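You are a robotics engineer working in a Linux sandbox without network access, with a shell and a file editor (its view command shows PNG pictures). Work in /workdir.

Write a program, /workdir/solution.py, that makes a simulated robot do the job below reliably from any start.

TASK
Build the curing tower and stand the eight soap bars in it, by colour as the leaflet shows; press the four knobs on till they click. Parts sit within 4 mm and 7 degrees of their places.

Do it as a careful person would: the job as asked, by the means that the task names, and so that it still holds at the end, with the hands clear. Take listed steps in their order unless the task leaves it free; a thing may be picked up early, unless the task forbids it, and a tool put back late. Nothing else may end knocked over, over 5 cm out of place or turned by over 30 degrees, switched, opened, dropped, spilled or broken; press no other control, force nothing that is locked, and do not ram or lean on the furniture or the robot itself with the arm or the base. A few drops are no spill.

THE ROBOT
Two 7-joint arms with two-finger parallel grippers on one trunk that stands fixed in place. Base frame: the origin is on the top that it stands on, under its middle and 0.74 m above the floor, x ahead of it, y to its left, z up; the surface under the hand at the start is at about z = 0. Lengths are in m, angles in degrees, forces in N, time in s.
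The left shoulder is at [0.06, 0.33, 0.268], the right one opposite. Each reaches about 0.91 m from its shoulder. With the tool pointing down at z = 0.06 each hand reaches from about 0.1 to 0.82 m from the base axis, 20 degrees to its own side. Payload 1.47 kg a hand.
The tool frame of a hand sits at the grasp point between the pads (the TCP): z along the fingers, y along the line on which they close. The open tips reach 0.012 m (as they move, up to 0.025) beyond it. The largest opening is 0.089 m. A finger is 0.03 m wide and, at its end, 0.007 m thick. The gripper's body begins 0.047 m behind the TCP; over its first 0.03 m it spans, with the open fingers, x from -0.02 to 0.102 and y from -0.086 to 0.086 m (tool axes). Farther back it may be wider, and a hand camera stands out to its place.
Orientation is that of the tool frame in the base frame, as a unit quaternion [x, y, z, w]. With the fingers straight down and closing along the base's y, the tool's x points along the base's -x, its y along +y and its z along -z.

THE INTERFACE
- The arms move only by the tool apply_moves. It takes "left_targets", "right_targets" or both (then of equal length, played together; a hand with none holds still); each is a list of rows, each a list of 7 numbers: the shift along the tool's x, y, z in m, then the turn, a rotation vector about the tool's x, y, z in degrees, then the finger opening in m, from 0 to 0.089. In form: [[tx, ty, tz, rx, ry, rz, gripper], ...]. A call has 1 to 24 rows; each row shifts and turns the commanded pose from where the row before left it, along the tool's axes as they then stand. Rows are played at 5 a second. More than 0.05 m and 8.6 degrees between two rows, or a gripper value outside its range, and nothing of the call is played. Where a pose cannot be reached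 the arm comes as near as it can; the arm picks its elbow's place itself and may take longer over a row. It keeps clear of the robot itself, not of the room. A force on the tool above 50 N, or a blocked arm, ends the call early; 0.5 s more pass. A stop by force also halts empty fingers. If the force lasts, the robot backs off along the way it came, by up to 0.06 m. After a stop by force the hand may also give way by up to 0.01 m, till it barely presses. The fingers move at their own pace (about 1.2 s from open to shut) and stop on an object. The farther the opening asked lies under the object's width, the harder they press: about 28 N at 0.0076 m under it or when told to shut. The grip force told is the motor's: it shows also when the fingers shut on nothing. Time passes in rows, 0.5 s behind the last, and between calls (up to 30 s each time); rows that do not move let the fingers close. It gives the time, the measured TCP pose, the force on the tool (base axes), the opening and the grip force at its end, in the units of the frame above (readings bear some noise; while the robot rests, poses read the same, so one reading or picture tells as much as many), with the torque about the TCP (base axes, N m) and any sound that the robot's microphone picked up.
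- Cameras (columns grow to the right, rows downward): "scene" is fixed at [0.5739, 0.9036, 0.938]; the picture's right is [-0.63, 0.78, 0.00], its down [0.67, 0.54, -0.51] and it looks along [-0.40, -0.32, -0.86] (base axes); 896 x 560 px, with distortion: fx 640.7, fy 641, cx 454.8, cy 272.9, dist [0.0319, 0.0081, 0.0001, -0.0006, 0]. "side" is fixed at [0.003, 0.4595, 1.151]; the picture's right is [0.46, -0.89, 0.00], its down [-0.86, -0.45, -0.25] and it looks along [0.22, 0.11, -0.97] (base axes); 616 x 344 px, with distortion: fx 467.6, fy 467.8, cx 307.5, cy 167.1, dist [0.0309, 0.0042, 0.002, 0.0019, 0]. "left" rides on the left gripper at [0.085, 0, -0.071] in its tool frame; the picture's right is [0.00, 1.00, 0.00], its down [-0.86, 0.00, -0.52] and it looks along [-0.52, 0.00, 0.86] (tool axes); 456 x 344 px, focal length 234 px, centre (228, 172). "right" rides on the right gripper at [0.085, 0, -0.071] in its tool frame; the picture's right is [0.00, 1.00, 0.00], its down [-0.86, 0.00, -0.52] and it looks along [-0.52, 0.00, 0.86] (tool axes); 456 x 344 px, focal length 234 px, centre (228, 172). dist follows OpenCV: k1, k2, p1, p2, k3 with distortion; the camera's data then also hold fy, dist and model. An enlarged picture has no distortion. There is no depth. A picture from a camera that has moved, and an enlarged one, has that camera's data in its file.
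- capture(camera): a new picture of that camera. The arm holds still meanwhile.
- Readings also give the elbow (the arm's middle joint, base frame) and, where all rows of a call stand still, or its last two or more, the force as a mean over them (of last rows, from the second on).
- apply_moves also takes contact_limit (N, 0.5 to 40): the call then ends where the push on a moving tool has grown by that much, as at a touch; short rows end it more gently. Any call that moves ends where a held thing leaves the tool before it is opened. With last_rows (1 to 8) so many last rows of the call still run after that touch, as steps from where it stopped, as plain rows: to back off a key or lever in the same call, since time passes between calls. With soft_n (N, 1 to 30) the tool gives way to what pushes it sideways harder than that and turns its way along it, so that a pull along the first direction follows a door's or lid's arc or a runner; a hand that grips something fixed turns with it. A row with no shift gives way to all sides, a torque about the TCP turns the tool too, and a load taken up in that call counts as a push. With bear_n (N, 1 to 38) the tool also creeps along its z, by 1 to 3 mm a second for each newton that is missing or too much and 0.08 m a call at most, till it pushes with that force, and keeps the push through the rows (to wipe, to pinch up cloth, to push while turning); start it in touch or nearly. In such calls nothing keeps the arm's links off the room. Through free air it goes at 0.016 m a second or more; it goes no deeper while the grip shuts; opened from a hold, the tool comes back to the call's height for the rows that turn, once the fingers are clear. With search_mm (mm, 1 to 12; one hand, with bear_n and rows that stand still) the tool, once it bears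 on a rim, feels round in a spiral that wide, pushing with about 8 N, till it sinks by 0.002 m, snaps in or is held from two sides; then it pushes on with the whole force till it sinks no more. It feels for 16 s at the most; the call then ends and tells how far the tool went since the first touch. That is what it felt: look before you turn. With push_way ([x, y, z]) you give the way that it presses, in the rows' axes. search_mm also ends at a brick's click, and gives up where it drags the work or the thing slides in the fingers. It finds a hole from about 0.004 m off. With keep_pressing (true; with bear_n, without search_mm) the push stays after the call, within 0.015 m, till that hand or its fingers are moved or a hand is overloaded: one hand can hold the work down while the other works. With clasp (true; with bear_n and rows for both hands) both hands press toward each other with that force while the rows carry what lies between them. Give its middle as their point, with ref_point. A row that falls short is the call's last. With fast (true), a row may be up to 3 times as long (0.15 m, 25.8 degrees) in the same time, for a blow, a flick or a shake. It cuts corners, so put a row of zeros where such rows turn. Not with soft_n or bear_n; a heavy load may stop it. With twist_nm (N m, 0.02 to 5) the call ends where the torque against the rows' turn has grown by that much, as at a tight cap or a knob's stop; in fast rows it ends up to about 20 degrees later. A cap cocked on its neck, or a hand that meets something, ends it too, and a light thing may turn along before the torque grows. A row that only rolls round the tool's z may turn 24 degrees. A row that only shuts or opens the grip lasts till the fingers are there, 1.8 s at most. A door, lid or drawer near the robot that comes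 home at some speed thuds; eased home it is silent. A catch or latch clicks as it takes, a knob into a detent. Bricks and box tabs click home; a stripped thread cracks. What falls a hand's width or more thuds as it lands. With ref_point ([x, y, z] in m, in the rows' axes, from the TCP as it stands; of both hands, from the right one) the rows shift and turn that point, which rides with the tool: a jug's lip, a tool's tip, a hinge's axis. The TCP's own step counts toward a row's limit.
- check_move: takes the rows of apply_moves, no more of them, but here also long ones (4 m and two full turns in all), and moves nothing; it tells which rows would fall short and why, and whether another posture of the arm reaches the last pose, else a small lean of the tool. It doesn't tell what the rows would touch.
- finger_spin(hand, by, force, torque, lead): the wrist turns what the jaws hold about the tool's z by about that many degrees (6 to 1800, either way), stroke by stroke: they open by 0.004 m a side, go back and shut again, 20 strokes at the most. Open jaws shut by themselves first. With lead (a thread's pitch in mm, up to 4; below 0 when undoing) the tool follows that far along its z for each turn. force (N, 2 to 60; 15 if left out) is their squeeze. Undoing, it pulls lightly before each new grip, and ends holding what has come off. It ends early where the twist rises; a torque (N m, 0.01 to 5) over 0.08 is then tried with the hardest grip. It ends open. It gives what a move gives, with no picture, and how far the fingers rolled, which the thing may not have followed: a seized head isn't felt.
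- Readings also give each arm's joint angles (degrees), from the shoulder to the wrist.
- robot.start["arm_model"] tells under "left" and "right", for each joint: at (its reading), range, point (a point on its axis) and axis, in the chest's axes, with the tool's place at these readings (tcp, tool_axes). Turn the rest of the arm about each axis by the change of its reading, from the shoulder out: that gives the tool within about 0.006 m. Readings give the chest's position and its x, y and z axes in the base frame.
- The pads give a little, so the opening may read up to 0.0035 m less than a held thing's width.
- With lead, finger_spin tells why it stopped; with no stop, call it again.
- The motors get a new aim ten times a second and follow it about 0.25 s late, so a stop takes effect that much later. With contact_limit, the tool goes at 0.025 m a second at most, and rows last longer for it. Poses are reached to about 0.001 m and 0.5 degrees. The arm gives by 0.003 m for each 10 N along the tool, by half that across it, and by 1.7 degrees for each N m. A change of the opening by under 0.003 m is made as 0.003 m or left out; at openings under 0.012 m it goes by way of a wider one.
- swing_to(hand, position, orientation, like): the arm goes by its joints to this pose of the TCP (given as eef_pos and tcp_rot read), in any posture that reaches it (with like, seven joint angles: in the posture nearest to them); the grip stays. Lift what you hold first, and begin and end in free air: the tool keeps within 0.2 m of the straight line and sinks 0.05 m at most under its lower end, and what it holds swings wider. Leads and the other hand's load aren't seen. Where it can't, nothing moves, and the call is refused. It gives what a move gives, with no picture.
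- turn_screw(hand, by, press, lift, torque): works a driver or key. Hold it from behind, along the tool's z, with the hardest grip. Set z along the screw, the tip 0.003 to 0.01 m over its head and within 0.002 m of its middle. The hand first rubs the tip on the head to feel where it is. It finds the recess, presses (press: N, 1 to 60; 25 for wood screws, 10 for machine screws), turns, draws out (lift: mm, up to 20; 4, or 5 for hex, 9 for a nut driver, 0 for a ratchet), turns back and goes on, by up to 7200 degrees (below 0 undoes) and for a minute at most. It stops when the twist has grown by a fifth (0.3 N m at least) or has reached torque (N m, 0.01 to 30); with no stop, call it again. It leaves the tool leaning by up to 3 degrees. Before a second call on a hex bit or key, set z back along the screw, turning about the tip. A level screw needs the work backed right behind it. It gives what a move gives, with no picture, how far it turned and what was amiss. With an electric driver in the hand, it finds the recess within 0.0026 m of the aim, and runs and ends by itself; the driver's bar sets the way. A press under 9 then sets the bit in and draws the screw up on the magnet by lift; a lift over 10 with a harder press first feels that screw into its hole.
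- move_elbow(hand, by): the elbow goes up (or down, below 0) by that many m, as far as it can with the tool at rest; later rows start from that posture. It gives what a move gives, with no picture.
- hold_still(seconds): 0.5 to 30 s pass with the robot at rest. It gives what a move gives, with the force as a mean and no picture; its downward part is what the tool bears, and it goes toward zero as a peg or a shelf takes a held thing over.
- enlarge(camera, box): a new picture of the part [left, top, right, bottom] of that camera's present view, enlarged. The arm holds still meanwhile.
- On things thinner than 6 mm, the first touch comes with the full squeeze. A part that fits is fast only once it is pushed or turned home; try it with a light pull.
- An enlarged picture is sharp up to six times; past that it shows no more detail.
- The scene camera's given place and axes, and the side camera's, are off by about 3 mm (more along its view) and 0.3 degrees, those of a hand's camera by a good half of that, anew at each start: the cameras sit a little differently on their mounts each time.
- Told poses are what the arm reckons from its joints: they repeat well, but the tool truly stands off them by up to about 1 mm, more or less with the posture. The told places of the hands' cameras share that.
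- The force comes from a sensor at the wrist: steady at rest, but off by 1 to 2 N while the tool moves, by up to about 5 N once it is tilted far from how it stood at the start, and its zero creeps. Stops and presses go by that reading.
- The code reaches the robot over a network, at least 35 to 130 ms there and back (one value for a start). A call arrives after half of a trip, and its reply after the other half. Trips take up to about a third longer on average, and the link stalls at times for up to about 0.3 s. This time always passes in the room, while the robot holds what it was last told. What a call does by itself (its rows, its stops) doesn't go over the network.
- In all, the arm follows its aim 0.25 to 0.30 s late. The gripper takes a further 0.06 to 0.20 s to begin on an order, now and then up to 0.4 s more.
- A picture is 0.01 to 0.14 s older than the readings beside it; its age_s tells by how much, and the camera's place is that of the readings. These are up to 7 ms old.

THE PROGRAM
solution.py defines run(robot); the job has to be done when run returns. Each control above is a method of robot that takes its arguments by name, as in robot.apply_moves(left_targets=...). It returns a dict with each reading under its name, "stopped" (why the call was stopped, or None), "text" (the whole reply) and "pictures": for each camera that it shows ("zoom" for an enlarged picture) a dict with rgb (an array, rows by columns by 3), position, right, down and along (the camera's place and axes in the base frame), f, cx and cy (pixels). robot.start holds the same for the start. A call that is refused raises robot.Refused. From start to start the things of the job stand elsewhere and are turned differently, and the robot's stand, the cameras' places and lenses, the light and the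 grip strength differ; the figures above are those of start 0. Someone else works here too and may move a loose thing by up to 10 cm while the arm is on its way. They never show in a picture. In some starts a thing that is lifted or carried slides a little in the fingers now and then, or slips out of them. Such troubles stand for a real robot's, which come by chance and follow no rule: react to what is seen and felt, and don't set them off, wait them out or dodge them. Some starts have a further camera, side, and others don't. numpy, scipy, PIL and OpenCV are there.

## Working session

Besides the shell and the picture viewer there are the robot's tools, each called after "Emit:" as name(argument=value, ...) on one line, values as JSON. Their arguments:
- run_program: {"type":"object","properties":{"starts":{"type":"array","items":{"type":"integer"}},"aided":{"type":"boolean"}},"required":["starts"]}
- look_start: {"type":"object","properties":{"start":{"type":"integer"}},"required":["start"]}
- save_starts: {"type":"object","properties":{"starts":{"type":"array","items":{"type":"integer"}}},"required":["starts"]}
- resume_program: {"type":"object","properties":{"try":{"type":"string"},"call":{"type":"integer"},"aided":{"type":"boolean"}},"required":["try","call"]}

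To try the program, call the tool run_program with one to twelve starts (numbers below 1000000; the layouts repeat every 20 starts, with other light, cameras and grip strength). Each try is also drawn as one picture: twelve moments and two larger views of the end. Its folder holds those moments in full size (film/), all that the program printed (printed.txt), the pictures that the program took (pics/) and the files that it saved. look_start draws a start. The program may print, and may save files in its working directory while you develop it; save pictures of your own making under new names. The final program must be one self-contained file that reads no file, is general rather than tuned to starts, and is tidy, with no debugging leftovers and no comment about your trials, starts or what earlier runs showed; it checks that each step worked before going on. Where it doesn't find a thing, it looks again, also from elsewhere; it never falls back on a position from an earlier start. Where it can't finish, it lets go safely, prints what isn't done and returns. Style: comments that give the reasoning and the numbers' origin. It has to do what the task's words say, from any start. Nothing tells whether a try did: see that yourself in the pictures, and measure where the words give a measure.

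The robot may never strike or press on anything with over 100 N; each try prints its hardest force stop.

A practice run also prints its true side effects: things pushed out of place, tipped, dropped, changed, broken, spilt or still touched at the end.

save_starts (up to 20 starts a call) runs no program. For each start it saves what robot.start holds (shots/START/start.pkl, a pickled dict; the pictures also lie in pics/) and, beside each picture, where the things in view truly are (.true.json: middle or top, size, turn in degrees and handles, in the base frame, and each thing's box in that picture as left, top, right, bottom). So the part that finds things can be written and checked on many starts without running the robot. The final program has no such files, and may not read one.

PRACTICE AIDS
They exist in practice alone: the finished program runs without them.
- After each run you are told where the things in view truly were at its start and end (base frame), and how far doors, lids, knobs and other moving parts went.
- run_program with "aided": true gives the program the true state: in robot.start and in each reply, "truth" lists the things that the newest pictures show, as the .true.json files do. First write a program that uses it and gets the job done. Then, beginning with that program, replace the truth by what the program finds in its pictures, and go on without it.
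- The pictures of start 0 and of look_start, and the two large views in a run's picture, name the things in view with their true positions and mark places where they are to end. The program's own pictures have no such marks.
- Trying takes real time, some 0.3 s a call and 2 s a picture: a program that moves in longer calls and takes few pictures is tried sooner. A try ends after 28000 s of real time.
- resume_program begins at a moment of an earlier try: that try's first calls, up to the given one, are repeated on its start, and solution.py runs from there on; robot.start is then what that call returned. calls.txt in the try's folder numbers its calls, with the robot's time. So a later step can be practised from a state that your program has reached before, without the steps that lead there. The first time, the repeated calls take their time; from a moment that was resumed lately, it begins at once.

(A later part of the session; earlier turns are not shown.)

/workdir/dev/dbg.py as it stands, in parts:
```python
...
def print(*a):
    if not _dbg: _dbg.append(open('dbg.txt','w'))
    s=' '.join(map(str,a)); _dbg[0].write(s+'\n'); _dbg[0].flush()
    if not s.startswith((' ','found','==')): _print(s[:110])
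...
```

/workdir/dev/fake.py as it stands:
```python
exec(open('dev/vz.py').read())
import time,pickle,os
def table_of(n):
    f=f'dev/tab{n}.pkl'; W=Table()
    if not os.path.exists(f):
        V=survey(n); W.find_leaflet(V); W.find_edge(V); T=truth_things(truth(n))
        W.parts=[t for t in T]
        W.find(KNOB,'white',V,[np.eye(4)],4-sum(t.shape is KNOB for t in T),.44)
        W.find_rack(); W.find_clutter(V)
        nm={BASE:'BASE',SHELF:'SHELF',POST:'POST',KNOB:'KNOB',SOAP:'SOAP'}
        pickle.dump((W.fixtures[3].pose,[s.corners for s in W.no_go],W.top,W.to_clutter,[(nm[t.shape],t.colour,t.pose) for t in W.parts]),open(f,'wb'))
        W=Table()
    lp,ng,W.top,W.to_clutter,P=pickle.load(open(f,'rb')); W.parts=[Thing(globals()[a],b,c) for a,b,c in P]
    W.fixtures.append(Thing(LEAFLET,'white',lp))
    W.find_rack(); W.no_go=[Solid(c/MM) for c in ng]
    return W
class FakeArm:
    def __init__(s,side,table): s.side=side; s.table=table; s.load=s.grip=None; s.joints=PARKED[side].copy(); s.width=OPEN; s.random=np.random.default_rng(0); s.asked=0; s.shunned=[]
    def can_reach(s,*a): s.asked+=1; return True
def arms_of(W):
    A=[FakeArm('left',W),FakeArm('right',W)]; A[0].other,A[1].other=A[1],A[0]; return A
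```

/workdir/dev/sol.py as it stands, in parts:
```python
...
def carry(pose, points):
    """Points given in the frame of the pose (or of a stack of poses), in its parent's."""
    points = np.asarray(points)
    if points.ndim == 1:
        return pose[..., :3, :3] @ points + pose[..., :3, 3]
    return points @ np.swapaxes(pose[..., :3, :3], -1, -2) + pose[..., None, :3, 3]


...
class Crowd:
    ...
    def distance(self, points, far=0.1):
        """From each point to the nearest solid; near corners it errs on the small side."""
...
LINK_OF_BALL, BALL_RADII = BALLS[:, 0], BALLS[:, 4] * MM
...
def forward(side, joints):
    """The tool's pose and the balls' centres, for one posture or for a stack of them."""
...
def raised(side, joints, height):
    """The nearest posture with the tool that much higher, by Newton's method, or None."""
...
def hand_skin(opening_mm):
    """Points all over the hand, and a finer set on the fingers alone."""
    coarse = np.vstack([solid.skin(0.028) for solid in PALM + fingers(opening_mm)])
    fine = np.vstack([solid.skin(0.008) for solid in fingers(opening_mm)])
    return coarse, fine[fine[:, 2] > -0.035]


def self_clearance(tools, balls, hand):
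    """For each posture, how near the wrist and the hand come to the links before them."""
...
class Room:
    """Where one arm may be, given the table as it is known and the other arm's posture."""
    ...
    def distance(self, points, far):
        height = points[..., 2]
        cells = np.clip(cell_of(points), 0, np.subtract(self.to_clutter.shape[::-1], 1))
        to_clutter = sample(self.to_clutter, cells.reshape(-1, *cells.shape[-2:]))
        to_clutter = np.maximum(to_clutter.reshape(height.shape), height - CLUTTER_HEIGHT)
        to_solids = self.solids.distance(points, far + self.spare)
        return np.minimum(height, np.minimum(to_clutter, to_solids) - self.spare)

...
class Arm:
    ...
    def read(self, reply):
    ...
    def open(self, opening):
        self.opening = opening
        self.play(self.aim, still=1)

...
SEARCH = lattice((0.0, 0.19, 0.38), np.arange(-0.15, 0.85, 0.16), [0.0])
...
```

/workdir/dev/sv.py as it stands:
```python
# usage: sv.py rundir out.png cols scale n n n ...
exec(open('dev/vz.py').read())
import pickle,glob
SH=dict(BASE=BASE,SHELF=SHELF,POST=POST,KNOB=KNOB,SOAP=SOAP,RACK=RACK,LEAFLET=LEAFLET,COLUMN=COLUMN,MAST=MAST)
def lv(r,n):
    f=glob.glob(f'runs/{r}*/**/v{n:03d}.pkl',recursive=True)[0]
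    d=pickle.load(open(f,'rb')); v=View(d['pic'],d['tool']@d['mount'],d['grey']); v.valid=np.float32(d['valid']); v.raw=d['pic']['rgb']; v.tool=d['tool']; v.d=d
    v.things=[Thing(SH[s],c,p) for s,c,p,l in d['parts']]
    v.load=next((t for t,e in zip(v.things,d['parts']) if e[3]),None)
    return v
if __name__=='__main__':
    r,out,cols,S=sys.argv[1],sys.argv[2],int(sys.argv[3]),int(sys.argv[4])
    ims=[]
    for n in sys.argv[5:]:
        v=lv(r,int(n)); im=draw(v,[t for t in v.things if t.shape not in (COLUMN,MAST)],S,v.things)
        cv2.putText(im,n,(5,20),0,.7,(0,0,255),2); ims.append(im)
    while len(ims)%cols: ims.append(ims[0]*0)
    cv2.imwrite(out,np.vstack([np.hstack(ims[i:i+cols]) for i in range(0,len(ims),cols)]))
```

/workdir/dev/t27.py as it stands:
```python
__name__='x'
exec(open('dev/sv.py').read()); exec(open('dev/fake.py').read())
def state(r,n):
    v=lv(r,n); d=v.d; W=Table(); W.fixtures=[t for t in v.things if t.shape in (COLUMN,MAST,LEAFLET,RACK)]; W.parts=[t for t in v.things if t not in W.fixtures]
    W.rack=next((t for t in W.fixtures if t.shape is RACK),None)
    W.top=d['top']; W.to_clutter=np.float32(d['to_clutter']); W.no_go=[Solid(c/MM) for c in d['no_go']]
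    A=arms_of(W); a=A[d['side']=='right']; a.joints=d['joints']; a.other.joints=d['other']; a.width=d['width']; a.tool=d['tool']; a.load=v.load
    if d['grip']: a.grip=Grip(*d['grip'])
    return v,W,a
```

Emit:
run_program(starts=[50,51,52,53,54], aided=true)

```text
start 50: the program ran to its end; ended at 770 s after 482 calls; force stops 0; side effects: none; picture: runs/024_start50/film.png
truly, at the start (base frame, m): tower base middle [0.221, 0.296, 0.017], turned -87.0 degrees; slatted shelf middle [0.363, 0.283, 0.019], turned -90.0 degrees; tower post middle [0.233, 0.11, 0.066], turned -94.0 degrees; tower post middle [0.229, 0.058, 0.066], turned -94.0 degrees; tower post middle [0.225, 0.007, 0.066], turned -94.0 degrees; tower post middle [0.221, -0.045, 0.066], turned -94.0 degrees; purple soap bar middle [0.113, 0.445, 0.024], turned -109.0 degrees; green soap bar middle [0.26, 0.471, 0.024], turned 92.0 degrees; green soap bar middle [0.093, 0.589, 0.024], turned -12.0 degrees; purple soap bar middle [0.345, 0.575, 0.024], turned 11.0 degrees; yellow soap bar middle [0.189, 0.529, 0.024], turned -83.0 degrees; pink soap bar middle [0.266, 0.565, 0.024], turned 164.0 degrees; pink soap bar middle [0.192, 0.571, 0.024], turned -88.0 degrees; yellow soap bar middle [0.345, 0.45, 0.024], turned 97.0 degrees; post knob middle [0.118, 0.16, 0.012], turned -9.0 degrees; post knob middle [0.008, 0.135, 0.012], turned 67.0 degrees
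truly, at the end (base frame, m): tower base middle [0.221, 0.296, 0.017], turned -87.0 degrees; slatted shelf middle [0.221, 0.296, 0.123], turned -87.0 degrees; tower post middle [0.258, 0.19, 0.072], turned -76.0 degrees; tower post middle [0.196, 0.187, 0.072], turned -76.0 degrees; tower post middle [0.247, 0.406, 0.072], turned -1.0 degrees; tower post middle [0.185, 0.403, 0.072], turned -2.0 degrees; purple soap bar middle [0.218, 0.362, 0.041], turned -88.0 degrees; green soap bar middle [0.222, 0.272, 0.041], turned 93.0 degrees; green soap bar middle [0.219, 0.321, 0.041], turned -87.0 degrees; purple soap bar middle [0.224, 0.231, 0.041], turned -87.0 degrees; yellow soap bar middle [0.218, 0.362, 0.137], turned -87.0 degrees; pink soap bar middle [0.223, 0.272, 0.137], turned 93.0 degrees; pink soap bar middle [0.22, 0.32, 0.137], turned -87.0 degrees; yellow soap bar middle [0.225, 0.23, 0.137], turned 93.0 degrees; post knob middle [0.185, 0.403, 0.132], turned 129.0 degrees; post knob middle [0.247, 0.406, 0.132], turned 173.0 degrees
The tower is complete.
time 770 looks 70 cpu 170

start 51: the program ran to its end; ended at 1000 s after 560 calls; force stops 0; side effects: none; picture: runs/024_start51/film.png
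truly, at the start (base frame, m): tower base middle [0.199, 0.412, 0.017], turned 100.0 degrees; slatted shelf middle [0.391, 0.366, 0.019], turned -80.0 degrees; tower post middle [0.242, 0.23, 0.066], turned -89.0 degrees; tower post middle [0.242, 0.178, 0.066], turned -89.0 degrees; tower post middle [0.243, 0.126, 0.066], turned -89.0 degrees; tower post middle [0.243, 0.074, 0.066], turned -89.0 degrees; purple soap bar middle [0.238, 0.578, 0.024], turned -90.0 degrees; green soap bar middle [0.382, 0.622, 0.024], turned -90.0 degrees; green soap bar middle [0.159, 0.729, 0.024], turned -43.0 degrees; purple soap bar middle [0.292, 0.658, 0.024], turned -89.0 degrees; yellow soap bar middle [0.197, 0.625, 0.024], turned -76.0 degrees; pink soap bar middle [0.338, 0.721, 0.024], turned -36.0 degrees; pink soap bar middle [0.058, 0.627, 0.024], turned 163.0 degrees; yellow soap bar middle [0.352, 0.55, 0.024], turned -34.0 degrees; post knob middle [0.315, 0.196, 0.012], turned -34.0 degrees; post knob middle [0.163, 0.221, 0.012], turned 63.0 degrees
truly, at the end (base frame, m): tower base middle [0.199, 0.412, 0.017], turned 100.0 degrees; slatted shelf middle [0.198, 0.412, 0.123], turned -80.0 degrees; tower post middle [0.248, 0.31, 0.072], turned -79.0 degrees; tower post middle [0.187, 0.3, 0.072], turned -34.0 degrees; tower post middle [0.211, 0.524, 0.072], turned -4.0 degrees; tower post middle [0.15, 0.513, 0.072], turned 22.0 degrees; purple soap bar middle [0.211, 0.347, 0.041], turned -80.0 degrees; green soap bar middle [0.203, 0.388, 0.041], turned -80.0 degrees; green soap bar middle [0.195, 0.435, 0.041], turned 100.0 degrees; purple soap bar middle [0.187, 0.477, 0.041], turned -80.0 degrees; yellow soap bar middle [0.188, 0.477, 0.137],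 turned -80.0 degrees; pink soap bar middle [0.195, 0.435, 0.137], turned -80.0 degrees; pink soap bar middle [0.203, 0.389, 0.137], turned 100.0 degrees; yellow soap bar middle [0.211, 0.347, 0.137], turned -80.0 degrees; post knob middle [0.248, 0.31, 0.132], turned -9.0 degrees; post knob middle [0.15, 0.513, 0.132], turned 149.0 degrees
knob: a part is not where it was seen
knob: a part is not where it was seen
The tower is complete.
time 1000 looks 85 cpu 343

start 52: the program ran to its end; ended at 857 s after 493 calls; force stops 0; side effects: none; picture: runs/024_start52/film.png
truly, at the start (base frame, m): tower base middle [0.206, 0.305, 0.017], turned -85.0 degrees; slatted shelf middle [0.358, 0.296, 0.019], turned -80.0 degrees; tower post middle [0.257, 0.096, 0.066], turned -90.0 degrees; tower post middle [0.256, 0.044, 0.066], turned -90.0 degrees; tower post middle [0.256, -0.008, 0.066], turned -90.0 degrees; tower post middle [0.256, -0.06, 0.066], turned -90.0 degrees; purple soap bar middle [0.087, 0.431, 0.024], turned -71.0 degrees; green soap bar middle [0.399, 0.538, 0.024], turned -141.0 degrees; green soap bar middle [0.119, 0.521, 0.024], turned -72.0 degrees; purple soap bar middle [0.292, 0.538, 0.024], turned 146.0 degrees; yellow soap bar middle [0.221, 0.52, 0.024], turned -108.0 degrees; pink soap bar middle [0.323, 0.614, 0.024], turned 0.0 degrees; pink soap bar middle [0.188, 0.579, 0.024], turned -90.0 degrees; yellow soap bar middle [0.372, 0.458, 0.024], turned 95.0 degrees; post knob middle [0.2, 0.04, 0.012], turned 158.0 degrees; post knob middle [0.102, 0.223, 0.012], turned -101.0 degrees
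truly, at the end (base frame, m): tower base middle [0.204, 0.305, 0.017], turned -84.0 degrees; slatted shelf middle [0.204, 0.305, 0.123], turned -84.0 degrees; tower post middle [0.246, 0.201, 0.072], turned -54.0 degrees; tower post middle [0.185, 0.195, 0.072], turned 155.0 degrees; tower post middle [0.224, 0.416, 0.072], turned 6.0 degrees; tower post middle [0.162, 0.41, 0.072], turned -2.0 degrees; purple soap bar middle [0.197, 0.372, 0.041], turned -84.0 degrees; green soap bar middle [0.202, 0.329, 0.041], turned -84.0 degrees; green soap bar middle [0.207, 0.282, 0.041], turned -84.0 degrees; purple soap bar middle [0.211, 0.24, 0.041], turned 95.0 degrees; yellow soap bar middle [0.198, 0.37, 0.137], turned -84.0 degrees; pink soap bar middle [0.202, 0.329, 0.137], turned -84.0 degrees; pink soap bar middle [0.207, 0.281, 0.137], turned 96.0 degrees; yellow soap bar middle [0.211, 0.239, 0.137], turned 96.0 degrees; post knob middle [0.246, 0.201, 0.132], turned 164.0 degrees; post knob middle [0.162, 0.41, 0.132], turned 54.0 degrees
The tower is complete.
time 857 looks 70 cpu 168

start 53: the program ran to its end; ended at 830 s after 490 calls; force stops 0; side effects: none; picture: runs/024_start53/film.png
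truly, at the start (base frame, m): tower base middle [0.215, 0.3, 0.017], turned -90.0 degrees; slatted shelf middle [0.367, 0.306, 0.019], turned -95.0 degrees; tower post middle [0.237, 0.121, 0.066], turned -113.0 degrees; tower post middle [0.217, 0.073, 0.066], turned -113.0 degrees; tower post middle [0.197, 0.025, 0.066], turned -113.0 degrees; tower post middle [0.176, -0.023, 0.066], turned -113.0 degrees; purple soap bar middle [0.04, 0.481, 0.024], turned 4.0 degrees; green soap bar middle [0.255, 0.556, 0.024], turned 179.0 degrees; green soap bar middle [0.111, 0.535, 0.024], turned -101.0 degrees; purple soap bar middle [0.395, 0.598, 0.024], turned 96.0 degrees; yellow soap bar middle [0.188, 0.492, 0.024], turned -85.0 degrees; pink soap bar middle [0.339, 0.523, 0.024], turned -89.0 degrees; pink soap bar middle [0.12, 0.588, 0.024], turned -96.0 degrees; yellow soap bar middle [0.263, 0.473, 0.024], turned -96.0 degrees; post knob middle [-0.041, 0.064, 0.012], turned -172.0 degrees; post knob middle [0.026, 0.176, 0.012], turned 1.0 degrees
truly, at the end (base frame, m): tower base middle [0.215, 0.3, 0.017], turned -90.0 degrees; slatted shelf middle [0.215, 0.3, 0.123], turned -90.0 degrees; tower post middle [0.246, 0.192, 0.072], turned -99.0 degrees; tower post middle [0.184, 0.192, 0.072], turned -83.0 degrees; tower post middle [0.246, 0.408, 0.072], turned -22.0 degrees; tower post middle [0.184, 0.408, 0.072], turned -53.0 degrees; purple soap bar middle [0.216, 0.234, 0.041], turned -90.0 degrees; green soap bar middle [0.215, 0.323, 0.041], turned 89.0 degrees; green soap bar middle [0.216, 0.277, 0.041], turned -90.0 degrees; purple soap bar middle [0.215, 0.366, 0.041], turned -90.0 degrees; yellow soap bar middle [0.215, 0.234, 0.137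], turned 90.0 degrees; pink soap bar middle [0.215, 0.276, 0.137], turned -90.0 degrees; pink soap bar middle [0.215, 0.324, 0.137], turned -90.0 degrees; yellow soap bar middle [0.215, 0.366, 0.137], turned -90.0 degrees; post knob middle [0.246, 0.408, 0.132], turned 113.0 degrees; post knob middle [0.184, 0.408, 0.132], turned 121.0 degrees
The tower is complete.
time 830 looks 71 cpu 198

start 54: the program ran to its end; ended at 997 s after 575 calls; force stops 0; side effects: none; picture: runs/024_start54/film.png
truly, at the start (base frame, m): tower base middle [0.215, 0.5, 0.017], turned -90.0 degrees; slatted shelf middle [0.356, 0.508, 0.019], turned -84.0 degrees; tower post middle [0.246, 0.321, 0.066], turned -90.0 degrees; tower post middle [0.246, 0.269, 0.066], turned -90.0 degrees; tower post middle [0.246, 0.217, 0.066], turned -90.0 degrees; tower post middle [0.246, 0.165, 0.066], turned -90.0 degrees; purple soap bar middle [0.063, 0.57, 0.024], turned 87.0 degrees; green soap bar middle [0.404, 0.689, 0.024], turned 91.0 degrees; green soap bar middle [0.13, 0.794, 0.024], turned -6.0 degrees; purple soap bar middle [0.358, 0.785, 0.024], turned -79.0 degrees; yellow soap bar middle [0.108, 0.685, 0.024], turned -58.0 degrees; pink soap bar middle [0.281, 0.751, 0.024], turned -122.0 degrees; pink soap bar middle [0.066, 0.757, 0.024], turned -72.0 degrees; yellow soap bar middle [0.202, 0.696, 0.024], turned -80.0 degrees; post knob middle [0.307, 0.282, 0.012], turned -15.0 degrees; post knob middle [0.446, 0.317, 0.012], turned -169.0 degrees
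truly, at the end (base frame, m): tower base middle [0.215, 0.5, 0.017], turned -90.0 degrees; slatted shelf middle [0.215, 0.5, 0.123], turned -90.0 degrees; tower post middle [0.184, 0.392, 0.072], turned -71.0 degrees; tower post middle [0.246, 0.392, 0.072], turned -57.0 degrees; tower post middle [0.246, 0.608, 0.072], turned -76.0 degrees; tower post middle [0.184, 0.608, 0.072], turned 39.0 degrees; purple soap bar middle [0.216, 0.434, 0.041], turned -90.0 degrees; green soap bar middle [0.215, 0.476, 0.041], turned 90.0 degrees; green soap bar middle [0.215, 0.525, 0.041], turned -90.0 degrees; purple soap bar middle [0.215, 0.566, 0.041], turned -90.0 degrees; yellow soap bar middle [0.215, 0.434, 0.137], turned -90.0 degrees; pink soap bar middle [0.215, 0.476, 0.137], turned -90.0 degrees; pink soap bar middle [0.215, 0.525, 0.137], turned -90.0 degrees; yellow soap bar middle [0.215, 0.566, 0.137], turned -90.0 degrees; post knob middle [0.246, 0.392, 0.132], turned 14.0 degrees; post knob middle [0.184, 0.392, 0.132], turned 70.0 degrees
knob: the part slipped out of the fingers
The tower is complete.
time 997 looks 86 cpu 269
```

```bash
cd /workdir; cat > dev/anom.sh <<'E'
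#!/bin/bash
# anomalies of a run: searches, misses, mishaps, odd scores
for d in runs/$1*; do echo "## $(basename $d) snaps $(grep -c 'heard.*snap' $d/dbg.txt)"; awk '
/^==/ {seat=$2; next}
/\[v[0-9]+ / {match($0,/v[0-9]+/); v=substr($0,RSTART,RLENGTH); if (match($0,/TRUE.*/)) t=substr($0,RSTART+5,RLENGTH); next}
/load score/ {l=$3; if ($3<0.9) printf "%s %s load %s; ",seat,v,$3; next}
/tower score/ {if ($3<0.5) printf "%s %s tower %s; ",seat,v,$3; next}
/touch at/ {touch=$0; next}
/SEARCH/ {printf "%s %s S%s %s (true %s); ",seat,v,substr($2,1,1),substr($0,index($0,"[")),t; next}
/MISS|REFUSED|LOST|FIND|stopped|thud|DROP/ {printf "%s %s %s; ",seat,v,substr($0,1,60); next}
/^found/ {if (seat) printf "%s %s; ",v,$0; next}
/^[a-zA-Z]/ {printf "\n%s %s\n",v,substr($0,1,70)}' $d/dbg.txt | sed 's/  */ /g; s/\[ /[/g; s/ \]/]/g; s/ tilt 0//g' | grep -v '^$\|complete\| time ' | cut -c1-${2:-900}; done
E
chmod +x dev/anom.sh; dev/anom.sh 024
```

```text
## 024_start50 snaps 4
purple v19 MISS [-0.5 -0.2 2.1]; purple v21 SF [2.8 -0.9 1.2] (true [1.2 0.5 -0.2]); knob v45 MISS [-3.2 3. -10.5]; knob v48 MISS [-2.9 3.2 -11.8]; knob v51 MISS [-3.8 -1.1 -11.8]; knob v54 MISS [-2.3 -1. -11.3]; 
## 024_start51 snaps 4
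post v37 SF [1.3 4.5 -0.6] (true [-0.3 0.9 -0.1]); post v37 MISS [0.3 -1.2 -2.2]; knob v45 MISS [-3.2 1.2 -11.8]; knob v47 load 0.86; knob v48 load 0.89; knob v48 MISS [-2.6 1.3 -10.7]; knob v49 LOST white [0.338 -0.253 0.011] 0.39; 
v49 knob: a part is not where it was seen
v51 found white [0.144 0.25 0.012] up 1.0 score 0.05; knob v52 LOST white [0.144 0.25 0.012] 0.23; 
v52 knob: a part is not where it was seen
knob v61 MISS [-2.7 -3.7 -11.4]; v66 found white [0.164 0.221 0.012] up 1.0 score 0.17; knob v69 MISS [-0.8 -3. -11.]; 
## 024_start52 snaps 4
green v17 SF [-0.2 1.5 1.] (true [0.9 0.3 -0.7]); green v17 MISS [-1.1 0.6 -1.8]; purple v21 ST [1.7 1.2 1.] (true [0.9 0.9 -0.5] tilt 1); post v29 ST [0.8 -1.1 1.1] (true [0.4 0.5 0.6]); post v33 SF [1. 0.6 -0.2] (true [-0.2 0.1 -0.3]); post v37 SF [-4. 0.3 -1.] (true [-0.4 1.4 0.1]); knob v45 MISS [-2.3 2.4 -10.9]; knob v48 MISS [-2.3 2. -11.3]; knob v51 MISS [-2.4 -1.7 -11.2]; knob v53 load 0.80; knob v54 load 0.74; knob v54 MISS [-1.9 -1.3 -9.8]; 
## 024_start53 snaps 4
knob v46 MISS [-1.8 2.2 -10.3]; knob v49 MISS [-2.1 2.2 -11.8]; knob v52 MISS [-3.2 -1.8 -11.5]; knob v54 load 0.77; knob v55 load 0.82; knob v55 MISS [-2. -1.2 -10.7]; 
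## 024_start54 snaps 4
post v28 SF [-0.2 3.7 -0.6] (true [0.5 0.7 0.2] tilt 1); post v28 MISS [-2. 0.9 -4.]; knob v48 MISS [-3.2 -1.1 -11.2]; knob v49 heard thud swing_to; knob v49 stopped swing_to stopped (left hand): the held thing lef; 
v49 knob: the part slipped out of the fingers
knob v58 MISS [-1.9 -0.9 -11.4]; knob v61 MISS [-2.4 -3.3 -11.2]; v63 found white [0.171 0.31 0.012] up -1.0 score 0.45; knob v69 MISS [-1.5 -3.4 -11.2]; 
```

Emit:
run_program(starts=[55,56,57,58,59], aided=true)

```text
start 55: the program ran to its end; ended at 907 s after 568 calls; force stops 0; side effects: none; picture: runs/025_start55/film.png
truly, at the start (base frame, m): tower base middle [0.214, 0.197, 0.017], turned -87.0 degrees; slatted shelf middle [0.348, 0.148, 0.019], turned -87.0 degrees; tower post middle [0.123, -0.007, 0.066], turned -63.0 degrees; tower post middle [0.146, -0.054, 0.066], turned -63.0 degrees; tower post middle [0.169, -0.1, 0.066], turned -63.0 degrees; tower post middle [0.193, -0.147, 0.066], turned -63.0 degrees; purple soap bar middle [0.183, 0.363, 0.024], turned -92.0 degrees; green soap bar middle [0.389, 0.35, 0.024], turned -1.0 degrees; green soap bar middle [0.109, 0.544, 0.024], turned 92.0 degrees; purple soap bar middle [0.328, 0.468, 0.024], turned -80.0 degrees; yellow soap bar middle [0.116, 0.415, 0.024], turned -106.0 degrees; pink soap bar middle [0.257, 0.539, 0.024], turned -77.0 degrees; pink soap bar middle [0.219, 0.492, 0.024], turned -94.0 degrees; yellow soap bar middle [0.284, 0.417, 0.024], turned 88.0 degrees; post knob middle [0.297, -0.018, 0.012], turned -95.0 degrees; post knob middle [0.12, 0.184, 0.012], turned -74.0 degrees
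truly, at the end (base frame, m): tower base middle [0.214, 0.197, 0.017], turned -87.0 degrees; slatted shelf middle [0.214, 0.197, 0.123], turned -87.0 degrees; tower post middle [0.19, 0.087, 0.072], turned -61.0 degrees; tower post middle [0.238, 0.307, 0.072], turned -150.0 degrees; tower post middle [0.177, 0.303, 0.072], turned -29.0 degrees; tower post middle [0.252, 0.091, 0.072], turned -45.0 degrees; purple soap bar middle [0.21, 0.263, 0.041], turned -86.0 degrees; green soap bar middle [0.215, 0.174, 0.041], turned -87.0 degrees; green soap bar middle [0.213, 0.221, 0.041], turned 94.0 degrees; purple soap bar middle [0.218, 0.132, 0.041], turned -86.0 degrees; yellow soap bar middle [0.211, 0.264, 0.137], turned -86.0 degrees; pink soap bar middle [0.213, 0.221, 0.137], turned -86.0 degrees; pink soap bar middle [0.215, 0.173, 0.137], turned 94.0 degrees; yellow soap bar middle [0.218, 0.131, 0.137], turned 94.0 degrees; post knob middle [0.252, 0.091, 0.132], turned -90.0 degrees; post knob middle [0.177, 0.303, 0.132], turned 35.0 degrees
yellow bar: the fingers met something on the way down
yellow bar: the fingers met something on the way down
yellow bar: the fingers met something on the way down
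yellow bar: the fingers met something on the way down
The tower is complete.
time 907 looks 82 cpu 224

start 56: the program ran to its end; ended at 801 s after 498 calls; force stops 0; side effects: none; picture: runs/025_start56/film.png
truly, at the start (base frame, m): tower base middle [0.215, 0.4, 0.017], turned -90.0 degrees; slatted shelf middle [0.348, 0.409, 0.019], turned -81.0 degrees; tower post middle [0.275, 0.219, 0.066], turned -97.0 degrees; tower post middle [0.268, 0.167, 0.066], turned -97.0 degrees; tower post middle [0.261, 0.116, 0.066], turned -97.0 degrees; tower post middle [0.255, 0.064, 0.066], turned -97.0 degrees; purple soap bar middle [0.192, 0.567, 0.024], turned 89.0 degrees; green soap bar middle [0.355, 0.628, 0.024], turned -76.0 degrees; green soap bar middle [0.086, 0.687, 0.024], turned -159.0 degrees; purple soap bar middle [0.335, 0.679, 0.024], turned -84.0 degrees; yellow soap bar middle [0.101, 0.534, 0.024], turned 86.0 degrees; pink soap bar middle [0.335, 0.731, 0.024], turned -88.0 degrees; pink soap bar middle [0.169, 0.716, 0.024], turned -94.0 degrees; yellow soap bar middle [0.209, 0.613, 0.024], turned -98.0 degrees; post knob middle [0.157, 0.202, 0.012], turned -92.0 degrees; post knob middle [0.371, 0.101, 0.012], turned 63.0 degrees
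truly, at the end (base frame, m): tower base middle [0.215, 0.4, 0.017], turned -90.0 degrees; slatted shelf middle [0.215, 0.4, 0.123], turned -90.0 degrees; tower post middle [0.246, 0.292, 0.072], turned -37.0 degrees; tower post middle [0.184, 0.292, 0.072], turned -49.0 degrees; tower post middle [0.246, 0.508, 0.072], turned -8.0 degrees; tower post middle [0.184, 0.508, 0.072], turned 9.0 degrees; purple soap bar middle [0.215, 0.334, 0.041], turned 90.0 degrees; green soap bar middle [0.215, 0.376, 0.041], turned 90.0 degrees; green soap bar middle [0.216, 0.424, 0.041], turned -90.0 degrees; purple soap bar middle [0.215, 0.465, 0.041], turned -90.0 degrees; yellow soap bar middle [0.215, 0.466, 0.137], turned 90.0 degrees; pink soap bar middle [0.215, 0.424, 0.137], turned -90.0 degrees; pink soap bar middle [0.215, 0.377, 0.137], turned -90.0 degrees; yellow soap bar middle [0.215, 0.334, 0.137], turned -90.0 degrees; post knob middle [0.184, 0.508, 0.132], turned 14.0 degrees; post knob middle [0.246, 0.508, 0.132], turned 77.0 degrees
The tower is complete.
time 801 looks 71 cpu 178

start 57: the program ran to its end; ended at 739 s after 487 calls; force stops 0; side effects: none; picture: runs/025_start57/film.png
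truly, at the start (base frame, m): tower base middle [0.205, 0.297, 0.017], turned -87.0 degrees; slatted shelf middle [0.341, 0.273, 0.019], turned -96.0 degrees; tower post middle [0.218, 0.12, 0.066], turned -85.0 degrees; tower post middle [0.223, 0.069, 0.066], turned -85.0 degrees; tower post middle [0.227, 0.017, 0.066], turned -85.0 degrees; tower post middle [0.232, -0.035, 0.066], turned -85.0 degrees; purple soap bar middle [0.027, 0.47, 0.024], turned 6.0 degrees; green soap bar middle [0.389, 0.51, 0.024], turned -61.0 degrees; green soap bar middle [0.209, 0.636, 0.024], turned 85.0 degrees; purple soap bar middle [0.162, 0.473, 0.024], turned -93.0 degrees; yellow soap bar middle [0.188, 0.534, 0.024], turned -74.0 degrees; pink soap bar middle [0.343, 0.606, 0.024], turned -155.0 degrees; pink soap bar middle [0.063, 0.58, 0.024], turned -118.0 degrees; yellow soap bar middle [0.299, 0.483, 0.024], turned 110.0 degrees; post knob middle [0.38, 0.447, 0.012], turned 78.0 degrees; post knob middle [0.395, 0.007, 0.012], turned 45.0 degrees
truly, at the end (base frame, m): tower base middle [0.205, 0.297, 0.017], turned -87.0 degrees; slatted shelf middle [0.204, 0.297, 0.123], turned -87.0 degrees; tower post middle [0.241, 0.191, 0.072], turned -67.0 degrees; tower post middle [0.179, 0.188, 0.072], turned -36.0 degrees; tower post middle [0.231, 0.407, 0.072], turned -22.0 degrees; tower post middle [0.169, 0.404, 0.072], turned 8.0 degrees; purple soap bar middle [0.201, 0.364, 0.041], turned -87.0 degrees; green soap bar middle [0.207, 0.273, 0.041], turned 93.0 degrees; green soap bar middle [0.203, 0.321, 0.041], turned -88.0 degrees; purple soap bar middle [0.207, 0.232, 0.041], turned -88.0 degrees; yellow soap bar middle [0.201, 0.363, 0.137],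 turned -87.0 degrees; pink soap bar middle [0.203, 0.321, 0.137], turned -87.0 degrees; pink soap bar middle [0.206, 0.272, 0.137], turned 93.0 degrees; yellow soap bar middle [0.207, 0.231, 0.137], turned 92.0 degrees; post knob middle [0.231, 0.407, 0.132], turned 66.0 degrees; post knob middle [0.179, 0.188, 0.132], turned 64.0 degrees
The tower is complete.
time 739 looks 70 cpu 155

start 58: the program ran to its end; ended at 989 s after 560 calls; force stops 0; side effects: none; picture: runs/025_start58/film.png
truly, at the start (base frame, m): tower base middle [0.123, 0.578, 0.017], turned -175.0 degrees; slatted shelf middle [0.351, 0.491, 0.019], turned -98.0 degrees; tower post middle [0.245, 0.315, 0.066], turned -77.0 degrees; tower post middle [0.257, 0.265, 0.066], turned -77.0 degrees; tower post middle [0.268, 0.214, 0.066], turned -77.0 degrees; tower post middle [0.28, 0.163, 0.066], turned -77.0 degrees; purple soap bar middle [0.232, 0.677, 0.024], turned -75.0 degrees; green soap bar middle [0.376, 0.706, 0.024], turned -121.0 degrees; green soap bar middle [0.109, 0.768, 0.024], turned -70.0 degrees; purple soap bar middle [0.392, 0.777, 0.024], turned -93.0 degrees; yellow soap bar middle [0.127, 0.709, 0.024], turned -100.0 degrees; pink soap bar middle [0.312, 0.792, 0.024], turned -157.0 degrees; pink soap bar middle [0.187, 0.763, 0.024], turned -95.0 degrees; yellow soap bar middle [0.344, 0.654, 0.024], turned 88.0 degrees; post knob middle [0.13, 0.484, 0.012], turned 135.0 degrees; post knob middle [0.159, 0.299, 0.012], turned 97.0 degrees
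truly, at the end (base frame, m): tower base middle [0.123, 0.578, 0.017], turned -175.0 degrees; slatted shelf middle [0.123, 0.578, 0.123], turned 5.0 degrees; tower post middle [0.228, 0.618, 0.072], turned 32.0 degrees; tower post middle [0.018, 0.537, 0.072], turned 63.0 degrees; tower post middle [0.013, 0.599, 0.072], turned 58.0 degrees; tower post middle [0.233, 0.556, 0.072], turned 3.0 degrees; purple soap bar middle [0.057, 0.572, 0.041], turned 5.0 degrees; green soap bar middle [0.147, 0.58, 0.041], turned 5.0 degrees; green soap bar middle [0.099, 0.575, 0.041], turned -175.0 degrees; purple soap bar middle [0.189, 0.583, 0.041], turned -175.0 degrees; yellow soap bar middle [0.189, 0.584, 0.137], turned 5.0 degrees; pink soap bar middle [0.148, 0.58, 0.137], turned -175.0 degrees; pink soap bar middle [0.1, 0.576, 0.137], turned -175.0 degrees; yellow soap bar middle [0.058, 0.573, 0.137], turned -175.0 degrees; post knob middle [0.229, 0.618, 0.132], turned 126.0 degrees; post knob middle [0.233, 0.556, 0.132], turned 132.0 degrees
knob: the arm did not get there: stopped in row 1 (left hand): the arm was blocked (forearm on something outsi
yellow bar: the part slipped out of the fingers
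The tower is complete.
time 989 looks 84 cpu 246

start 59: the program ran to its end; ended at 1004 s after 568 calls; force stops 0; side effects: none; picture: runs/025_start59/film.png
truly, at the start (base frame, m): tower base middle [0.215, 0.4, 0.017], turned -90.0 degrees; slatted shelf middle [0.402, 0.298, 0.019], turned -93.0 degrees; tower post middle [0.233, 0.213, 0.066], turned -84.0 degrees; tower post middle [0.238, 0.161, 0.066], turned -84.0 degrees; tower post middle [0.244, 0.11, 0.066], turned -84.0 degrees; tower post middle [0.25, 0.058, 0.066], turned -84.0 degrees; purple soap bar middle [0.021, 0.614, 0.024], turned -119.0 degrees; green soap bar middle [0.385, 0.591, 0.024], turned -70.0 degrees; green soap bar middle [0.12, 0.73, 0.024], turned 46.0 degrees; purple soap bar middle [0.254, 0.73, 0.024], turned 87.0 degrees; yellow soap bar middle [0.133, 0.593, 0.024], turned -114.0 degrees; pink soap bar middle [0.46, 0.688, 0.024], turned -21.0 degrees; pink soap bar middle [0.207, 0.678, 0.024], turned -78.0 degrees; yellow soap bar middle [0.288, 0.589, 0.024], turned -97.0 degrees; post knob middle [0.089, 0.511, 0.012], turned 66.0 degrees; post knob middle [0.073, 0.127, 0.012], turned 77.0 degrees
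truly, at the end (base frame, m): tower base middle [0.215, 0.4, 0.017], turned -90.0 degrees; slatted shelf middle [0.215, 0.4, 0.123], turned -90.0 degrees; tower post middle [0.246, 0.292, 0.072], turned 12.0 degrees; tower post middle [0.184, 0.292, 0.072], turned -53.0 degrees; tower post middle [0.246, 0.508, 0.072], turned 7.0 degrees; tower post middle [0.184, 0.508, 0.072], turned 7.0 degrees; purple soap bar middle [0.214, 0.334, 0.041], turned 90.0 degrees; green soap bar middle [0.214, 0.376, 0.041], turned 90.0 degrees; green soap bar middle [0.214, 0.424, 0.041], turned -90.0 degrees; purple soap bar middle [0.214, 0.466, 0.041], turned 90.0 degrees; yellow soap bar middle [0.215, 0.466, 0.137], turned 90.0 degrees; pink soap bar middle [0.215, 0.424, 0.137], turned -90.0 degrees; pink soap bar middle [0.215, 0.377, 0.137], turned -90.0 degrees; yellow soap bar middle [0.215, 0.334, 0.137], turned -90.0 degrees; post knob middle [0.184, 0.292, 0.132], turned -39.0 degrees; post knob middle [0.246, 0.292, 0.132], turned 137.0 degrees
green bar: the part slipped out of the fingers
yellow bar: the part slipped out of the fingers
The tower is complete.
time 1004 looks 87 cpu 272
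```

```bash
cd /workdir; sed -i 's|^/MISS|/MISS.*-1[01]\\.\|MISS.* -9\\./ {next}\n/MISS|; s|/touch at/ {touch=$0; next}|/touch at/ {touch=$NF; next}|; s|printf "%s %s S%s %s (true %s); ",seat,v,substr($2,1,1)|printf "%s %s [%s S%s %s (true %s); ",seat,v,touch,substr($2,1,1)|' dev/anom.sh; dev/anom.sh 025 600; grep -h -B1 'SEARCH' runs/024*/dbg.txt | grep -v '^--' | tr -s ' ' | paste - - ; grep -B6 -A3 'blocked' runs/025_start58/dbg.txt | cut -c1-330 | head -14; grep -B3 -A1 'blocked' runs/025_start58/log.txt | cut -c1-520 | head -5
```

```text
## 025_start55 snaps 4
post v29 [20.8] ST [0.7 0.8 0.3] (true [0.1 0.4 -0.8]); 
v67 yellow bar: the fingers met something on the way down
v68 yellow bar: the fingers met something on the way down
v69 yellow bar: the fingers met something on the way down
yellow v69 REFUSED [28.0, -64.0, -26.0, 153.0, -22.0, 119.0, 1.0] [35; 
v70 yellow bar: the fingers met something on the way down
## 025_start56 snaps 4
post v30 [20.6] SF [-1.9 -0.2 -0.7] (true [0.2 1.2 0.2]); post v30 MISS [-1.6 0.1 -2.3]; knob v48 load 0.75; knob v49 load 0.89; 
## 025_start57 snaps 4
purple v21 [6.8] ST [1.6 0.9 0.8] (true [0.7 0.7 0.5]); knob v53 load 0.80; knob v54 load 0.78; 
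## 025_start58 snaps 4
post v32 [20.5] ST [-0.6 0.2 0.9] (true [0.4 1.1 -0.5]); post v36 [20.9] SF [-0.4 -0.1 -1.5] (true [0.2 0. -0.6] tilt 1); post v36 MISS [0.9 -0.6 -2.7]; post v40 [20.9] ST [1.4 0.4 0.6] (true [-0.2 0.8 -0.3] tilt 1); knob v56 MISS [-0.3 -0.1 -46.8]; knob v56 stopped apply_moves stopped in row 1 (left hand): the ar; knob v56 MISS [-0.1 4.6 -47.1]; knob v56 knob: the arm did not get there: stopped in row 1 (left hand; yellow v62 stopped apply_moves stopped in row 6 (left hand): the he; 
v62 yellow bar: the part slipped out of the fingers
v64 found yellow [0.113 0.763 0.011] up 0.0 score 0.15; 
## 025_start59 snaps 4
green v13 stopped apply_moves stopped in row 2 (left hand): the he; 
v13 green bar: the part slipped out of the fingers
v15 found green [0.385 0.592 0.024] up 1.0 score 0.20; post v39 [20.2] ST [-3.1 2.7 0.7] (true [0.4 0.2 0.2] tilt 1); knob v57 load 0.71; knob v58 load 0.84; knob v58 MISS [-1.4 1.2 -25.2]; yellow v65 stopped apply_moves stopped in row 1 (left hand): the he; 
v65 yellow bar: the part slipped out of the fingers
v67 found yellow [0.144 0.629 0.011] up -0.0 score 0.23; 
 touch at [1.2 0.2 1.5]	 SEARCH False to [ 2.8 -0.9 1.2]
 touch at [-0.1 0.5 20. ]	 SEARCH False to [ 1.3 4.5 -0.6]
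 touch at [0.6 0.4 5.2]	 SEARCH False to [-0.2 1.5 1. ]
 touch at [-0.4 -0.3 7.6]	 SEARCH True to [1.7 1.2 1. ]
 touch at [ 0.1 0.3 21.2]	 SEARCH True to [ 0.8 -1.1 1.1]
 touch at [ 0.2 -0.2 20.1]	 SEARCH False to [ 1. 0.6 -0.2]
 touch at [ 0.1 -0.2 20.1]	 SEARCH False to [-4. 0.3 -1. ]
 touch at [-0.2 0.1 20.8]	 SEARCH False to [-0.2 3.7 -0.6]
  MISS [  0.5  -3.1 -11.3]
== knob [ 0.108 -0.031]
  take left at [0.158 0.3   0.011] width 0.0223 tool [-5.  0. 31.] tilt 23
  [v56 t=656 cpu=173]
  review white 0.00 share 1.00 score 0.54 moved [ 0.1 -0.1]
  MISS [ -0.3  -0.1 -46.8]
    stopped apply_moves stopped in row 1 (left hand): the arm was blocked (forearm on something outside); the commanded pose is now the measured one
  MISS [ -0.1   4.6 -47.1]
knob: the arm did not get there: stopped in row 1 (left hand): the arm was blocked (forearm on something outside); the commanded pose is now the measured one
  [v57 t=672 cpu=174] TRUE [ 0.3  1.1 -0.1] tilt 0
  load score 1.68 shift [ 0.  -0.2  0. ] turn 0.1
  tower score 0.75 shift [-2.1  0.5  0.2] turn 0.10
apply_moves {'left_targets': (4, [-0.0261, 0.0, -0.0629, 0.0, 0.0, -0.0], 0.0)}
    "time_s: 663.2\nleft_eef_pos: [0.1628, 0.2986, 0.052]\nleft_tcp_rot: [0.973, -0.126, -0.193, -0.026]\nleft_wrist_force: [0.9, -1.0, -0.2]\nleft_wrist_torque: [0.14, 0.11, -0.06]\nleft_grip_width: 0.0229\nleft_grip_force: 28.0\nleft_joint angles: [54.1, -51.8, -54.2, 177.8, -38.9, 72.0, 30.5]\nleft_elbow: [-0.0289, 0.526, 0.4729]\nleft hand out of reach, approached as far as the arm can: row 2 (row 2: the arm would meet the robot's body; short by 0.013 m and 0.0 degrees)\nright_eef_pos: [0.3441, -0.6127, 0.3465]
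apply_moves {'left_targets': (3, [-0.0176, -0.0002, -0.0433, -0.0218, -0.0477, 0.2476], 0.0)}
    'time_s: 665.9\nleft_eef_pos: [0.163, 0.3033, 0.0517]\nleft_tcp_rot: [0.973, -0.123, -0.194, -0.03]\nleft_wrist_force: [1.0, -0.9, 0.2]\nleft_wrist_torque: [0.11, 0.1, -0.05]\nleft_grip_width: 0.0229\nleft_grip_force: 27.4\nleft_joint angles: [71.0, -89.0, -79.4, 173.7, -62.0, 104.8, 52.8]\nleft_elbow: [0.013, 0.6238, 0.2829]\nright_eef_pos: [0.3438, -0.6129, 0.3471]\nright_tcp_rot: [0.924, -0.383, -0.001, 0.002]\nright_wrist_force: [0.0, -0.4, 0.2]\nright_wrist_torque: [0.06, -0.01, -0.01]\nright_grip_width: 0
apply_moves {'left_targets': (3, [-0.023, -0.0006, -0.0553, -0.0, -0.0, 0.0], 0.0)}
```

```bash
cd /workdir; export OMP_NUM_THREADS=1; grep -B9 'would meet' runs/025_start58/log.txt | grep -o 'left_eef_pos: [^]]*\]\|left_joint angles: [^]]*\]\|^[a-z_]* ' | paste - - - | cut -c1-150; grep -l 'out of reach' runs/02[3-5]*/log.txt; cat > /tmp/x.py <<'E'
exec(open('dev/t27.py').read())
v,W,a=state('025_start58',56); R=Room(a,a.other.joints)
def cl(q,w=23):
    tools,balls=forward('left',np.array(q,float)[None]); hand=hand_skin(w)[0]; outer=LINK_OF_BALL>=2
    c=R.columns.distance(balls)[0]-BALL_RADII; d=R.distance(balls,.1)[0]-BALL_RADII
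    H=carry(tools,hand)
    return dict(z=tools[0,2,3].round(3),self=(self_clearance(tools,balls,hand)*1000).round()[0],colball=(c[outer].min()*1000).round(),k=c[outer].argmin()+outer.argmax(),colhand=(R.columns.distance(H).min()*1000).round(),room=(d[outer].min()*1000).round(),kk=d[outer].argmin()+outer.argmax(),at=balls[0,d[outer].argmin()+outer.argmax()])
print(v.d['joints'],{k:str(x) for k,x in cl(v.d['joints']).items()})
q=np.array([54.1, -51.8, -54.2, 177.8, -38.9, 72.0, 30.5])
for h in (-.02,0,.015,.03,.047): x=raised('left',q,h); print(x.round(),*cl(x).values())
print(*cl([71.0, -89.0, -79.4, 173.7, -62.0, 104.8, 52.8]).values())
E
python /tmp/x.py
```

```text
capture 	 	apply_moves 
 	left_eef_pos: [0.1629, 0.2989, 0.0989]	left_joint angles: [53.2, -62.4, -44.9, 174.4, -30.7, 85.5, 31.0]
apply_moves 	 	left_eef_pos: [0.1631, 0.2993, 0.0306]
left_joint angles: [55.8, -44.2, -58.9, 178.6, -42.1, 63.7, 30.0]	apply_moves 	 
left_eef_pos: [0.1632, 0.2993, 0.0306]	left_joint angles: [55.8, -44.2, -58.9, 178.6, -42.1, 63.7, 30.0]	apply_moves 
 	left_eef_pos: [0.1628, 0.2986, 0.052]	left_joint angles: [54.1, -51.8, -54.2, 177.8, -38.9, 72.0, 30.5]
runs/023_start43/log.txt
runs/025_start55/log.txt
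runs/025_start58/log.txt
runs/025_start59/log.txt
[ 53.2 -62.4 -44.9 174.4 -30.7  85.5  31. ] {'z': '0.098', 'self': '41.0', 'colball': '48.0', 'k': '8', 'colhand': '38.0', 'room': '48.0', 'kk': '8', 'at': '[-0.06  0.55  0.44]'}
[ 56. -45. -59. 179. -42.  65.  30.] 0.032 49.0 48.0 8 38.0 48.0 8 [-0.01  0.51  0.49]
[ 54. -52. -54. 178. -39.  72.  30.] 0.052 50.0 48.0 8 38.0 48.0 8 [-0.03  0.53  0.47]
[ 53. -56. -51. 177. -36.  77.  31.] 0.067 44.0 48.0 8 38.0 48.0 8 [-0.04  0.53  0.46]
[ 53. -59. -48. 176. -34.  81.  31.] 0.082 41.0 48.0 8 38.0 48.0 8 [-0.05  0.54  0.45]
[ 53. -62. -45. 174. -31.  86.  31.] 0.099 41.0 48.0 8 38.0 48.0 8 [-0.05  0.55  0.44]
0.052 49.0 48.0 8 37.0 20.0 9 [0.03 0.63 0.21]
```

```bash
cd /workdir; for r in 023_start43 025_start55 025_start59; do echo $r; grep -B1 'out of reach' runs/$r/log.txt | grep -o '^apply_moves.*\|left_eef_pos: [^]]*\]\|right_eef_pos: [^]]*\]\|left_grip_width: [0-9.]*\|left_joint angles: [^]]*\]\|[a-z]* hand out of reach[^\\]*' | sed 's/, approached as far as the arm can//' | tr '\n' ' ' | sed 's/apply_moves/\n/g' | cut -c1-420; done; grep -A3 'take.*0.116 0.41' runs/025_start55/dbg.txt | grep -v 'review.* 0\.[01][1-9]' | cut -c1-100 | head -24; python dev/sv.py 025_start55 /tmp/a.png 3 1 67 68 71
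```

```text
023_start43

 {'left_targets': (11, [0.0001, 0.0004, 0.21, -0.0007, 0.0033, -0.0009], 0.0), 'contact_limit': 8} left_eef_pos: [0.181, 0.293, 0.2174] left_grip_width: 0.0 left_joint angles: [143.4, 95.1, -154.5, 164.8, 26.8, 108.8, -50.7] nleft hand out of reach: row 9 (row 9: the arm would meet the robot's body; short by 0.004 m and 0.0 degrees) right_eef_pos: [0.3444, -0.6126, 0.3465] 
 {'left_targets': (1, [0.0, 0.0, 0.012, -0.0, 0.0, 0.0], 0.0), 'contact_limit': 5} left_eef_pos: [0.181, 0.2929, 0.2176] left_grip_width: 0.0 left_joint angles: [143.4, 95.1, -154.5, 164.8, 26.8, 108.8, -50.7] nleft hand out of reach: row 1 (row 1: the arm would meet the robot's body; short by 0.012 m and 0.0 degrees) right_eef_pos: [0.3444, -0.6126, 0.3465] 
 {'left_targets': (9, [0.0, -0.0, 0.0, -0.0, 0.0, 0.0], 0.0), 'bear_n': 20, 'push_way': [0.0002167301619304058, 0.0022271622561825534, 0.9999974963850269]} left_eef_pos: [0.1812, 0.293, 0.209] left_grip_width: 0.0 left_joint angles: [126.7, 104.8, -150.3, 164.5, 32.8, 118.0, -65.7] nleft hand out of reach: row 2 (row 2: the arm would meet the robot's body; short by 0.0 m and 0.0 degrees) right_eef_pos: [0.3444, -0.61
 {'left_targets': (9, [0.0, 0.0, 0.0, -0.0, 0.0, -0.0], 0.0), 'bear_n': 28, 'push_way': [0.0023313638478509933, 0.001602937718565361, 0.9999959976586302]} left_eef_pos: [0.1813, 0.293, 0.2078] left_grip_width: 0.0 left_joint angles: [126.8, 104.9, -150.2, 164.7, 32.9, 118.0, -65.7] nleft hand out of reach: row 1 (row 1: the arm would meet the robot's body; short by 0.0 m and 0.0 degrees) right_eef_pos: [0.3444, -0.61
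 {'left_targets': (9, [-0.0, -0.0, 0.0, -0.0, 0.0, -0.0], 0.0), 'bear_n': 36, 'push_way': [0.0023313638478509933, 0.001602937718565361, 0.9999959976586302]} left_eef_pos: [0.181, 0.293, 0.2069] left_grip_width: 0.0 left_joint angles: [126.9, 105.1, -150.0, 164.9, 33.0, 118.0, -65.6] nleft hand out of reach: row 1 (row 1: the arm would meet the robot's body; short by 0.0 m and 0.0 degrees) right_eef_pos: [0.3444, -0.6
025_start55

 {'left_targets': (3, [0.026, 0.0, 0.045, 0.0, -0.0, -0.0], 0.034), 'contact_limit': 5} left_eef_pos: [0.1396, 0.4087, 0.1023] left_grip_width: 0.034 left_joint angles: [10.2, -51.4, -28.3, 174.6, -30.7, 85.8, -6.8] nleft hand out of reach: row 1 (row 1: the arm would meet the robot's body; short by 0.017 m and 0.0 degrees) right_eef_pos: [0.3434, -0.6136, 0.3464] 
 {'left_targets': (3, [0.026, 0.0, 0.045, 0.0, -0.0, 0.0], 0.034), 'contact_limit': 5} left_eef_pos: [0.1395, 0.4084, 0.1023] left_grip_width: 0.034 left_joint angles: [24.3, -58.5, -43.5, 173.1, -39.1, 93.7, 3.2] nleft hand out of reach: row 1 (row 1: the arm would meet the robot's body; short by 0.017 m and 0.0 degrees) right_eef_pos: [0.3434, -0.6135, 0.3464] 
 {'left_targets': (3, [0.026, 0.0, 0.045, -0.0, 0.0, -0.0], 0.034), 'contact_limit': 5} left_eef_pos: [0.1393, 0.4081, 0.1016] left_grip_width: 0.034 left_joint angles: [36.4, -70.2, -55.5, 171.5, -46.2, 104.4, 13.6] nleft hand out of reach: row 1 (row 1: the arm would meet the robot's body; short by 0.017 m and 0.0 degrees) right_eef_pos: [0.3434, -0.6135, 0.3464] 
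 {'left_targets': (3, [-0.026, -0.0, 0.045, -0.0, -0.0, 0.0], 0.034), 'contact_limit': 5} left_eef_pos: [0.1402, 0.4079, 0.1018] left_grip_width: 0.034 left_joint angles: [51.6, -94.2, -66.7, 168.3, -53.0, 125.6, -149.0] nleft hand out of reach: row 1 (row 1: the arm would meet the robot's body; short by 0.017 m and 0.0 degrees) right_eef_pos: [0.3434, -0.6135, 0.3463] 
025_start59

 {'left_targets': (1, [-0.0021, 0.0, 0.0118, -0.0, 0.0, -0.0], 0.0), 'contact_limit': 5} left_eef_pos: [0.179, 0.3001, 0.1757] left_grip_width: 0.0 left_joint angles: [-5.8, -81.3, 25.4, 171.2, 16.0, 94.1, 117.5] nleft hand out of reach: row 1 (row 1: the arm would meet the robot's body; short by 0.01 m and 0.0 degrees) right_eef_pos: [0.343, -0.6133, 0.3464] 
 {'left_targets': (2, [0.0096, -0.001, -0.0363, 0.6325, 0.5073, -0.2735], 0.0)} left_eef_pos: [0.1778, 0.3014, 0.1816] left_grip_width: 0.0 left_joint angles: [-7.6, -81.9, 25.5, 170.3, 16.0, 95.4, 116.2] nleft hand out of reach: row 2 (row 2: the arm would meet the robot's body; short by 0.015 m and 0.0 degrees) right_eef_pos: [0.343, -0.6133, 0.3464] 
  take left at [0.116 0.415 0.024] width 0.022 tool [ -0. -25.  50.] tilt 30
  [v67 t=744 cpu=176]
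  review yellow 0.00 share 1.00 score 0.85 moved [-0.9  0.2]
yellow bar: the fingers met something on the way down
```

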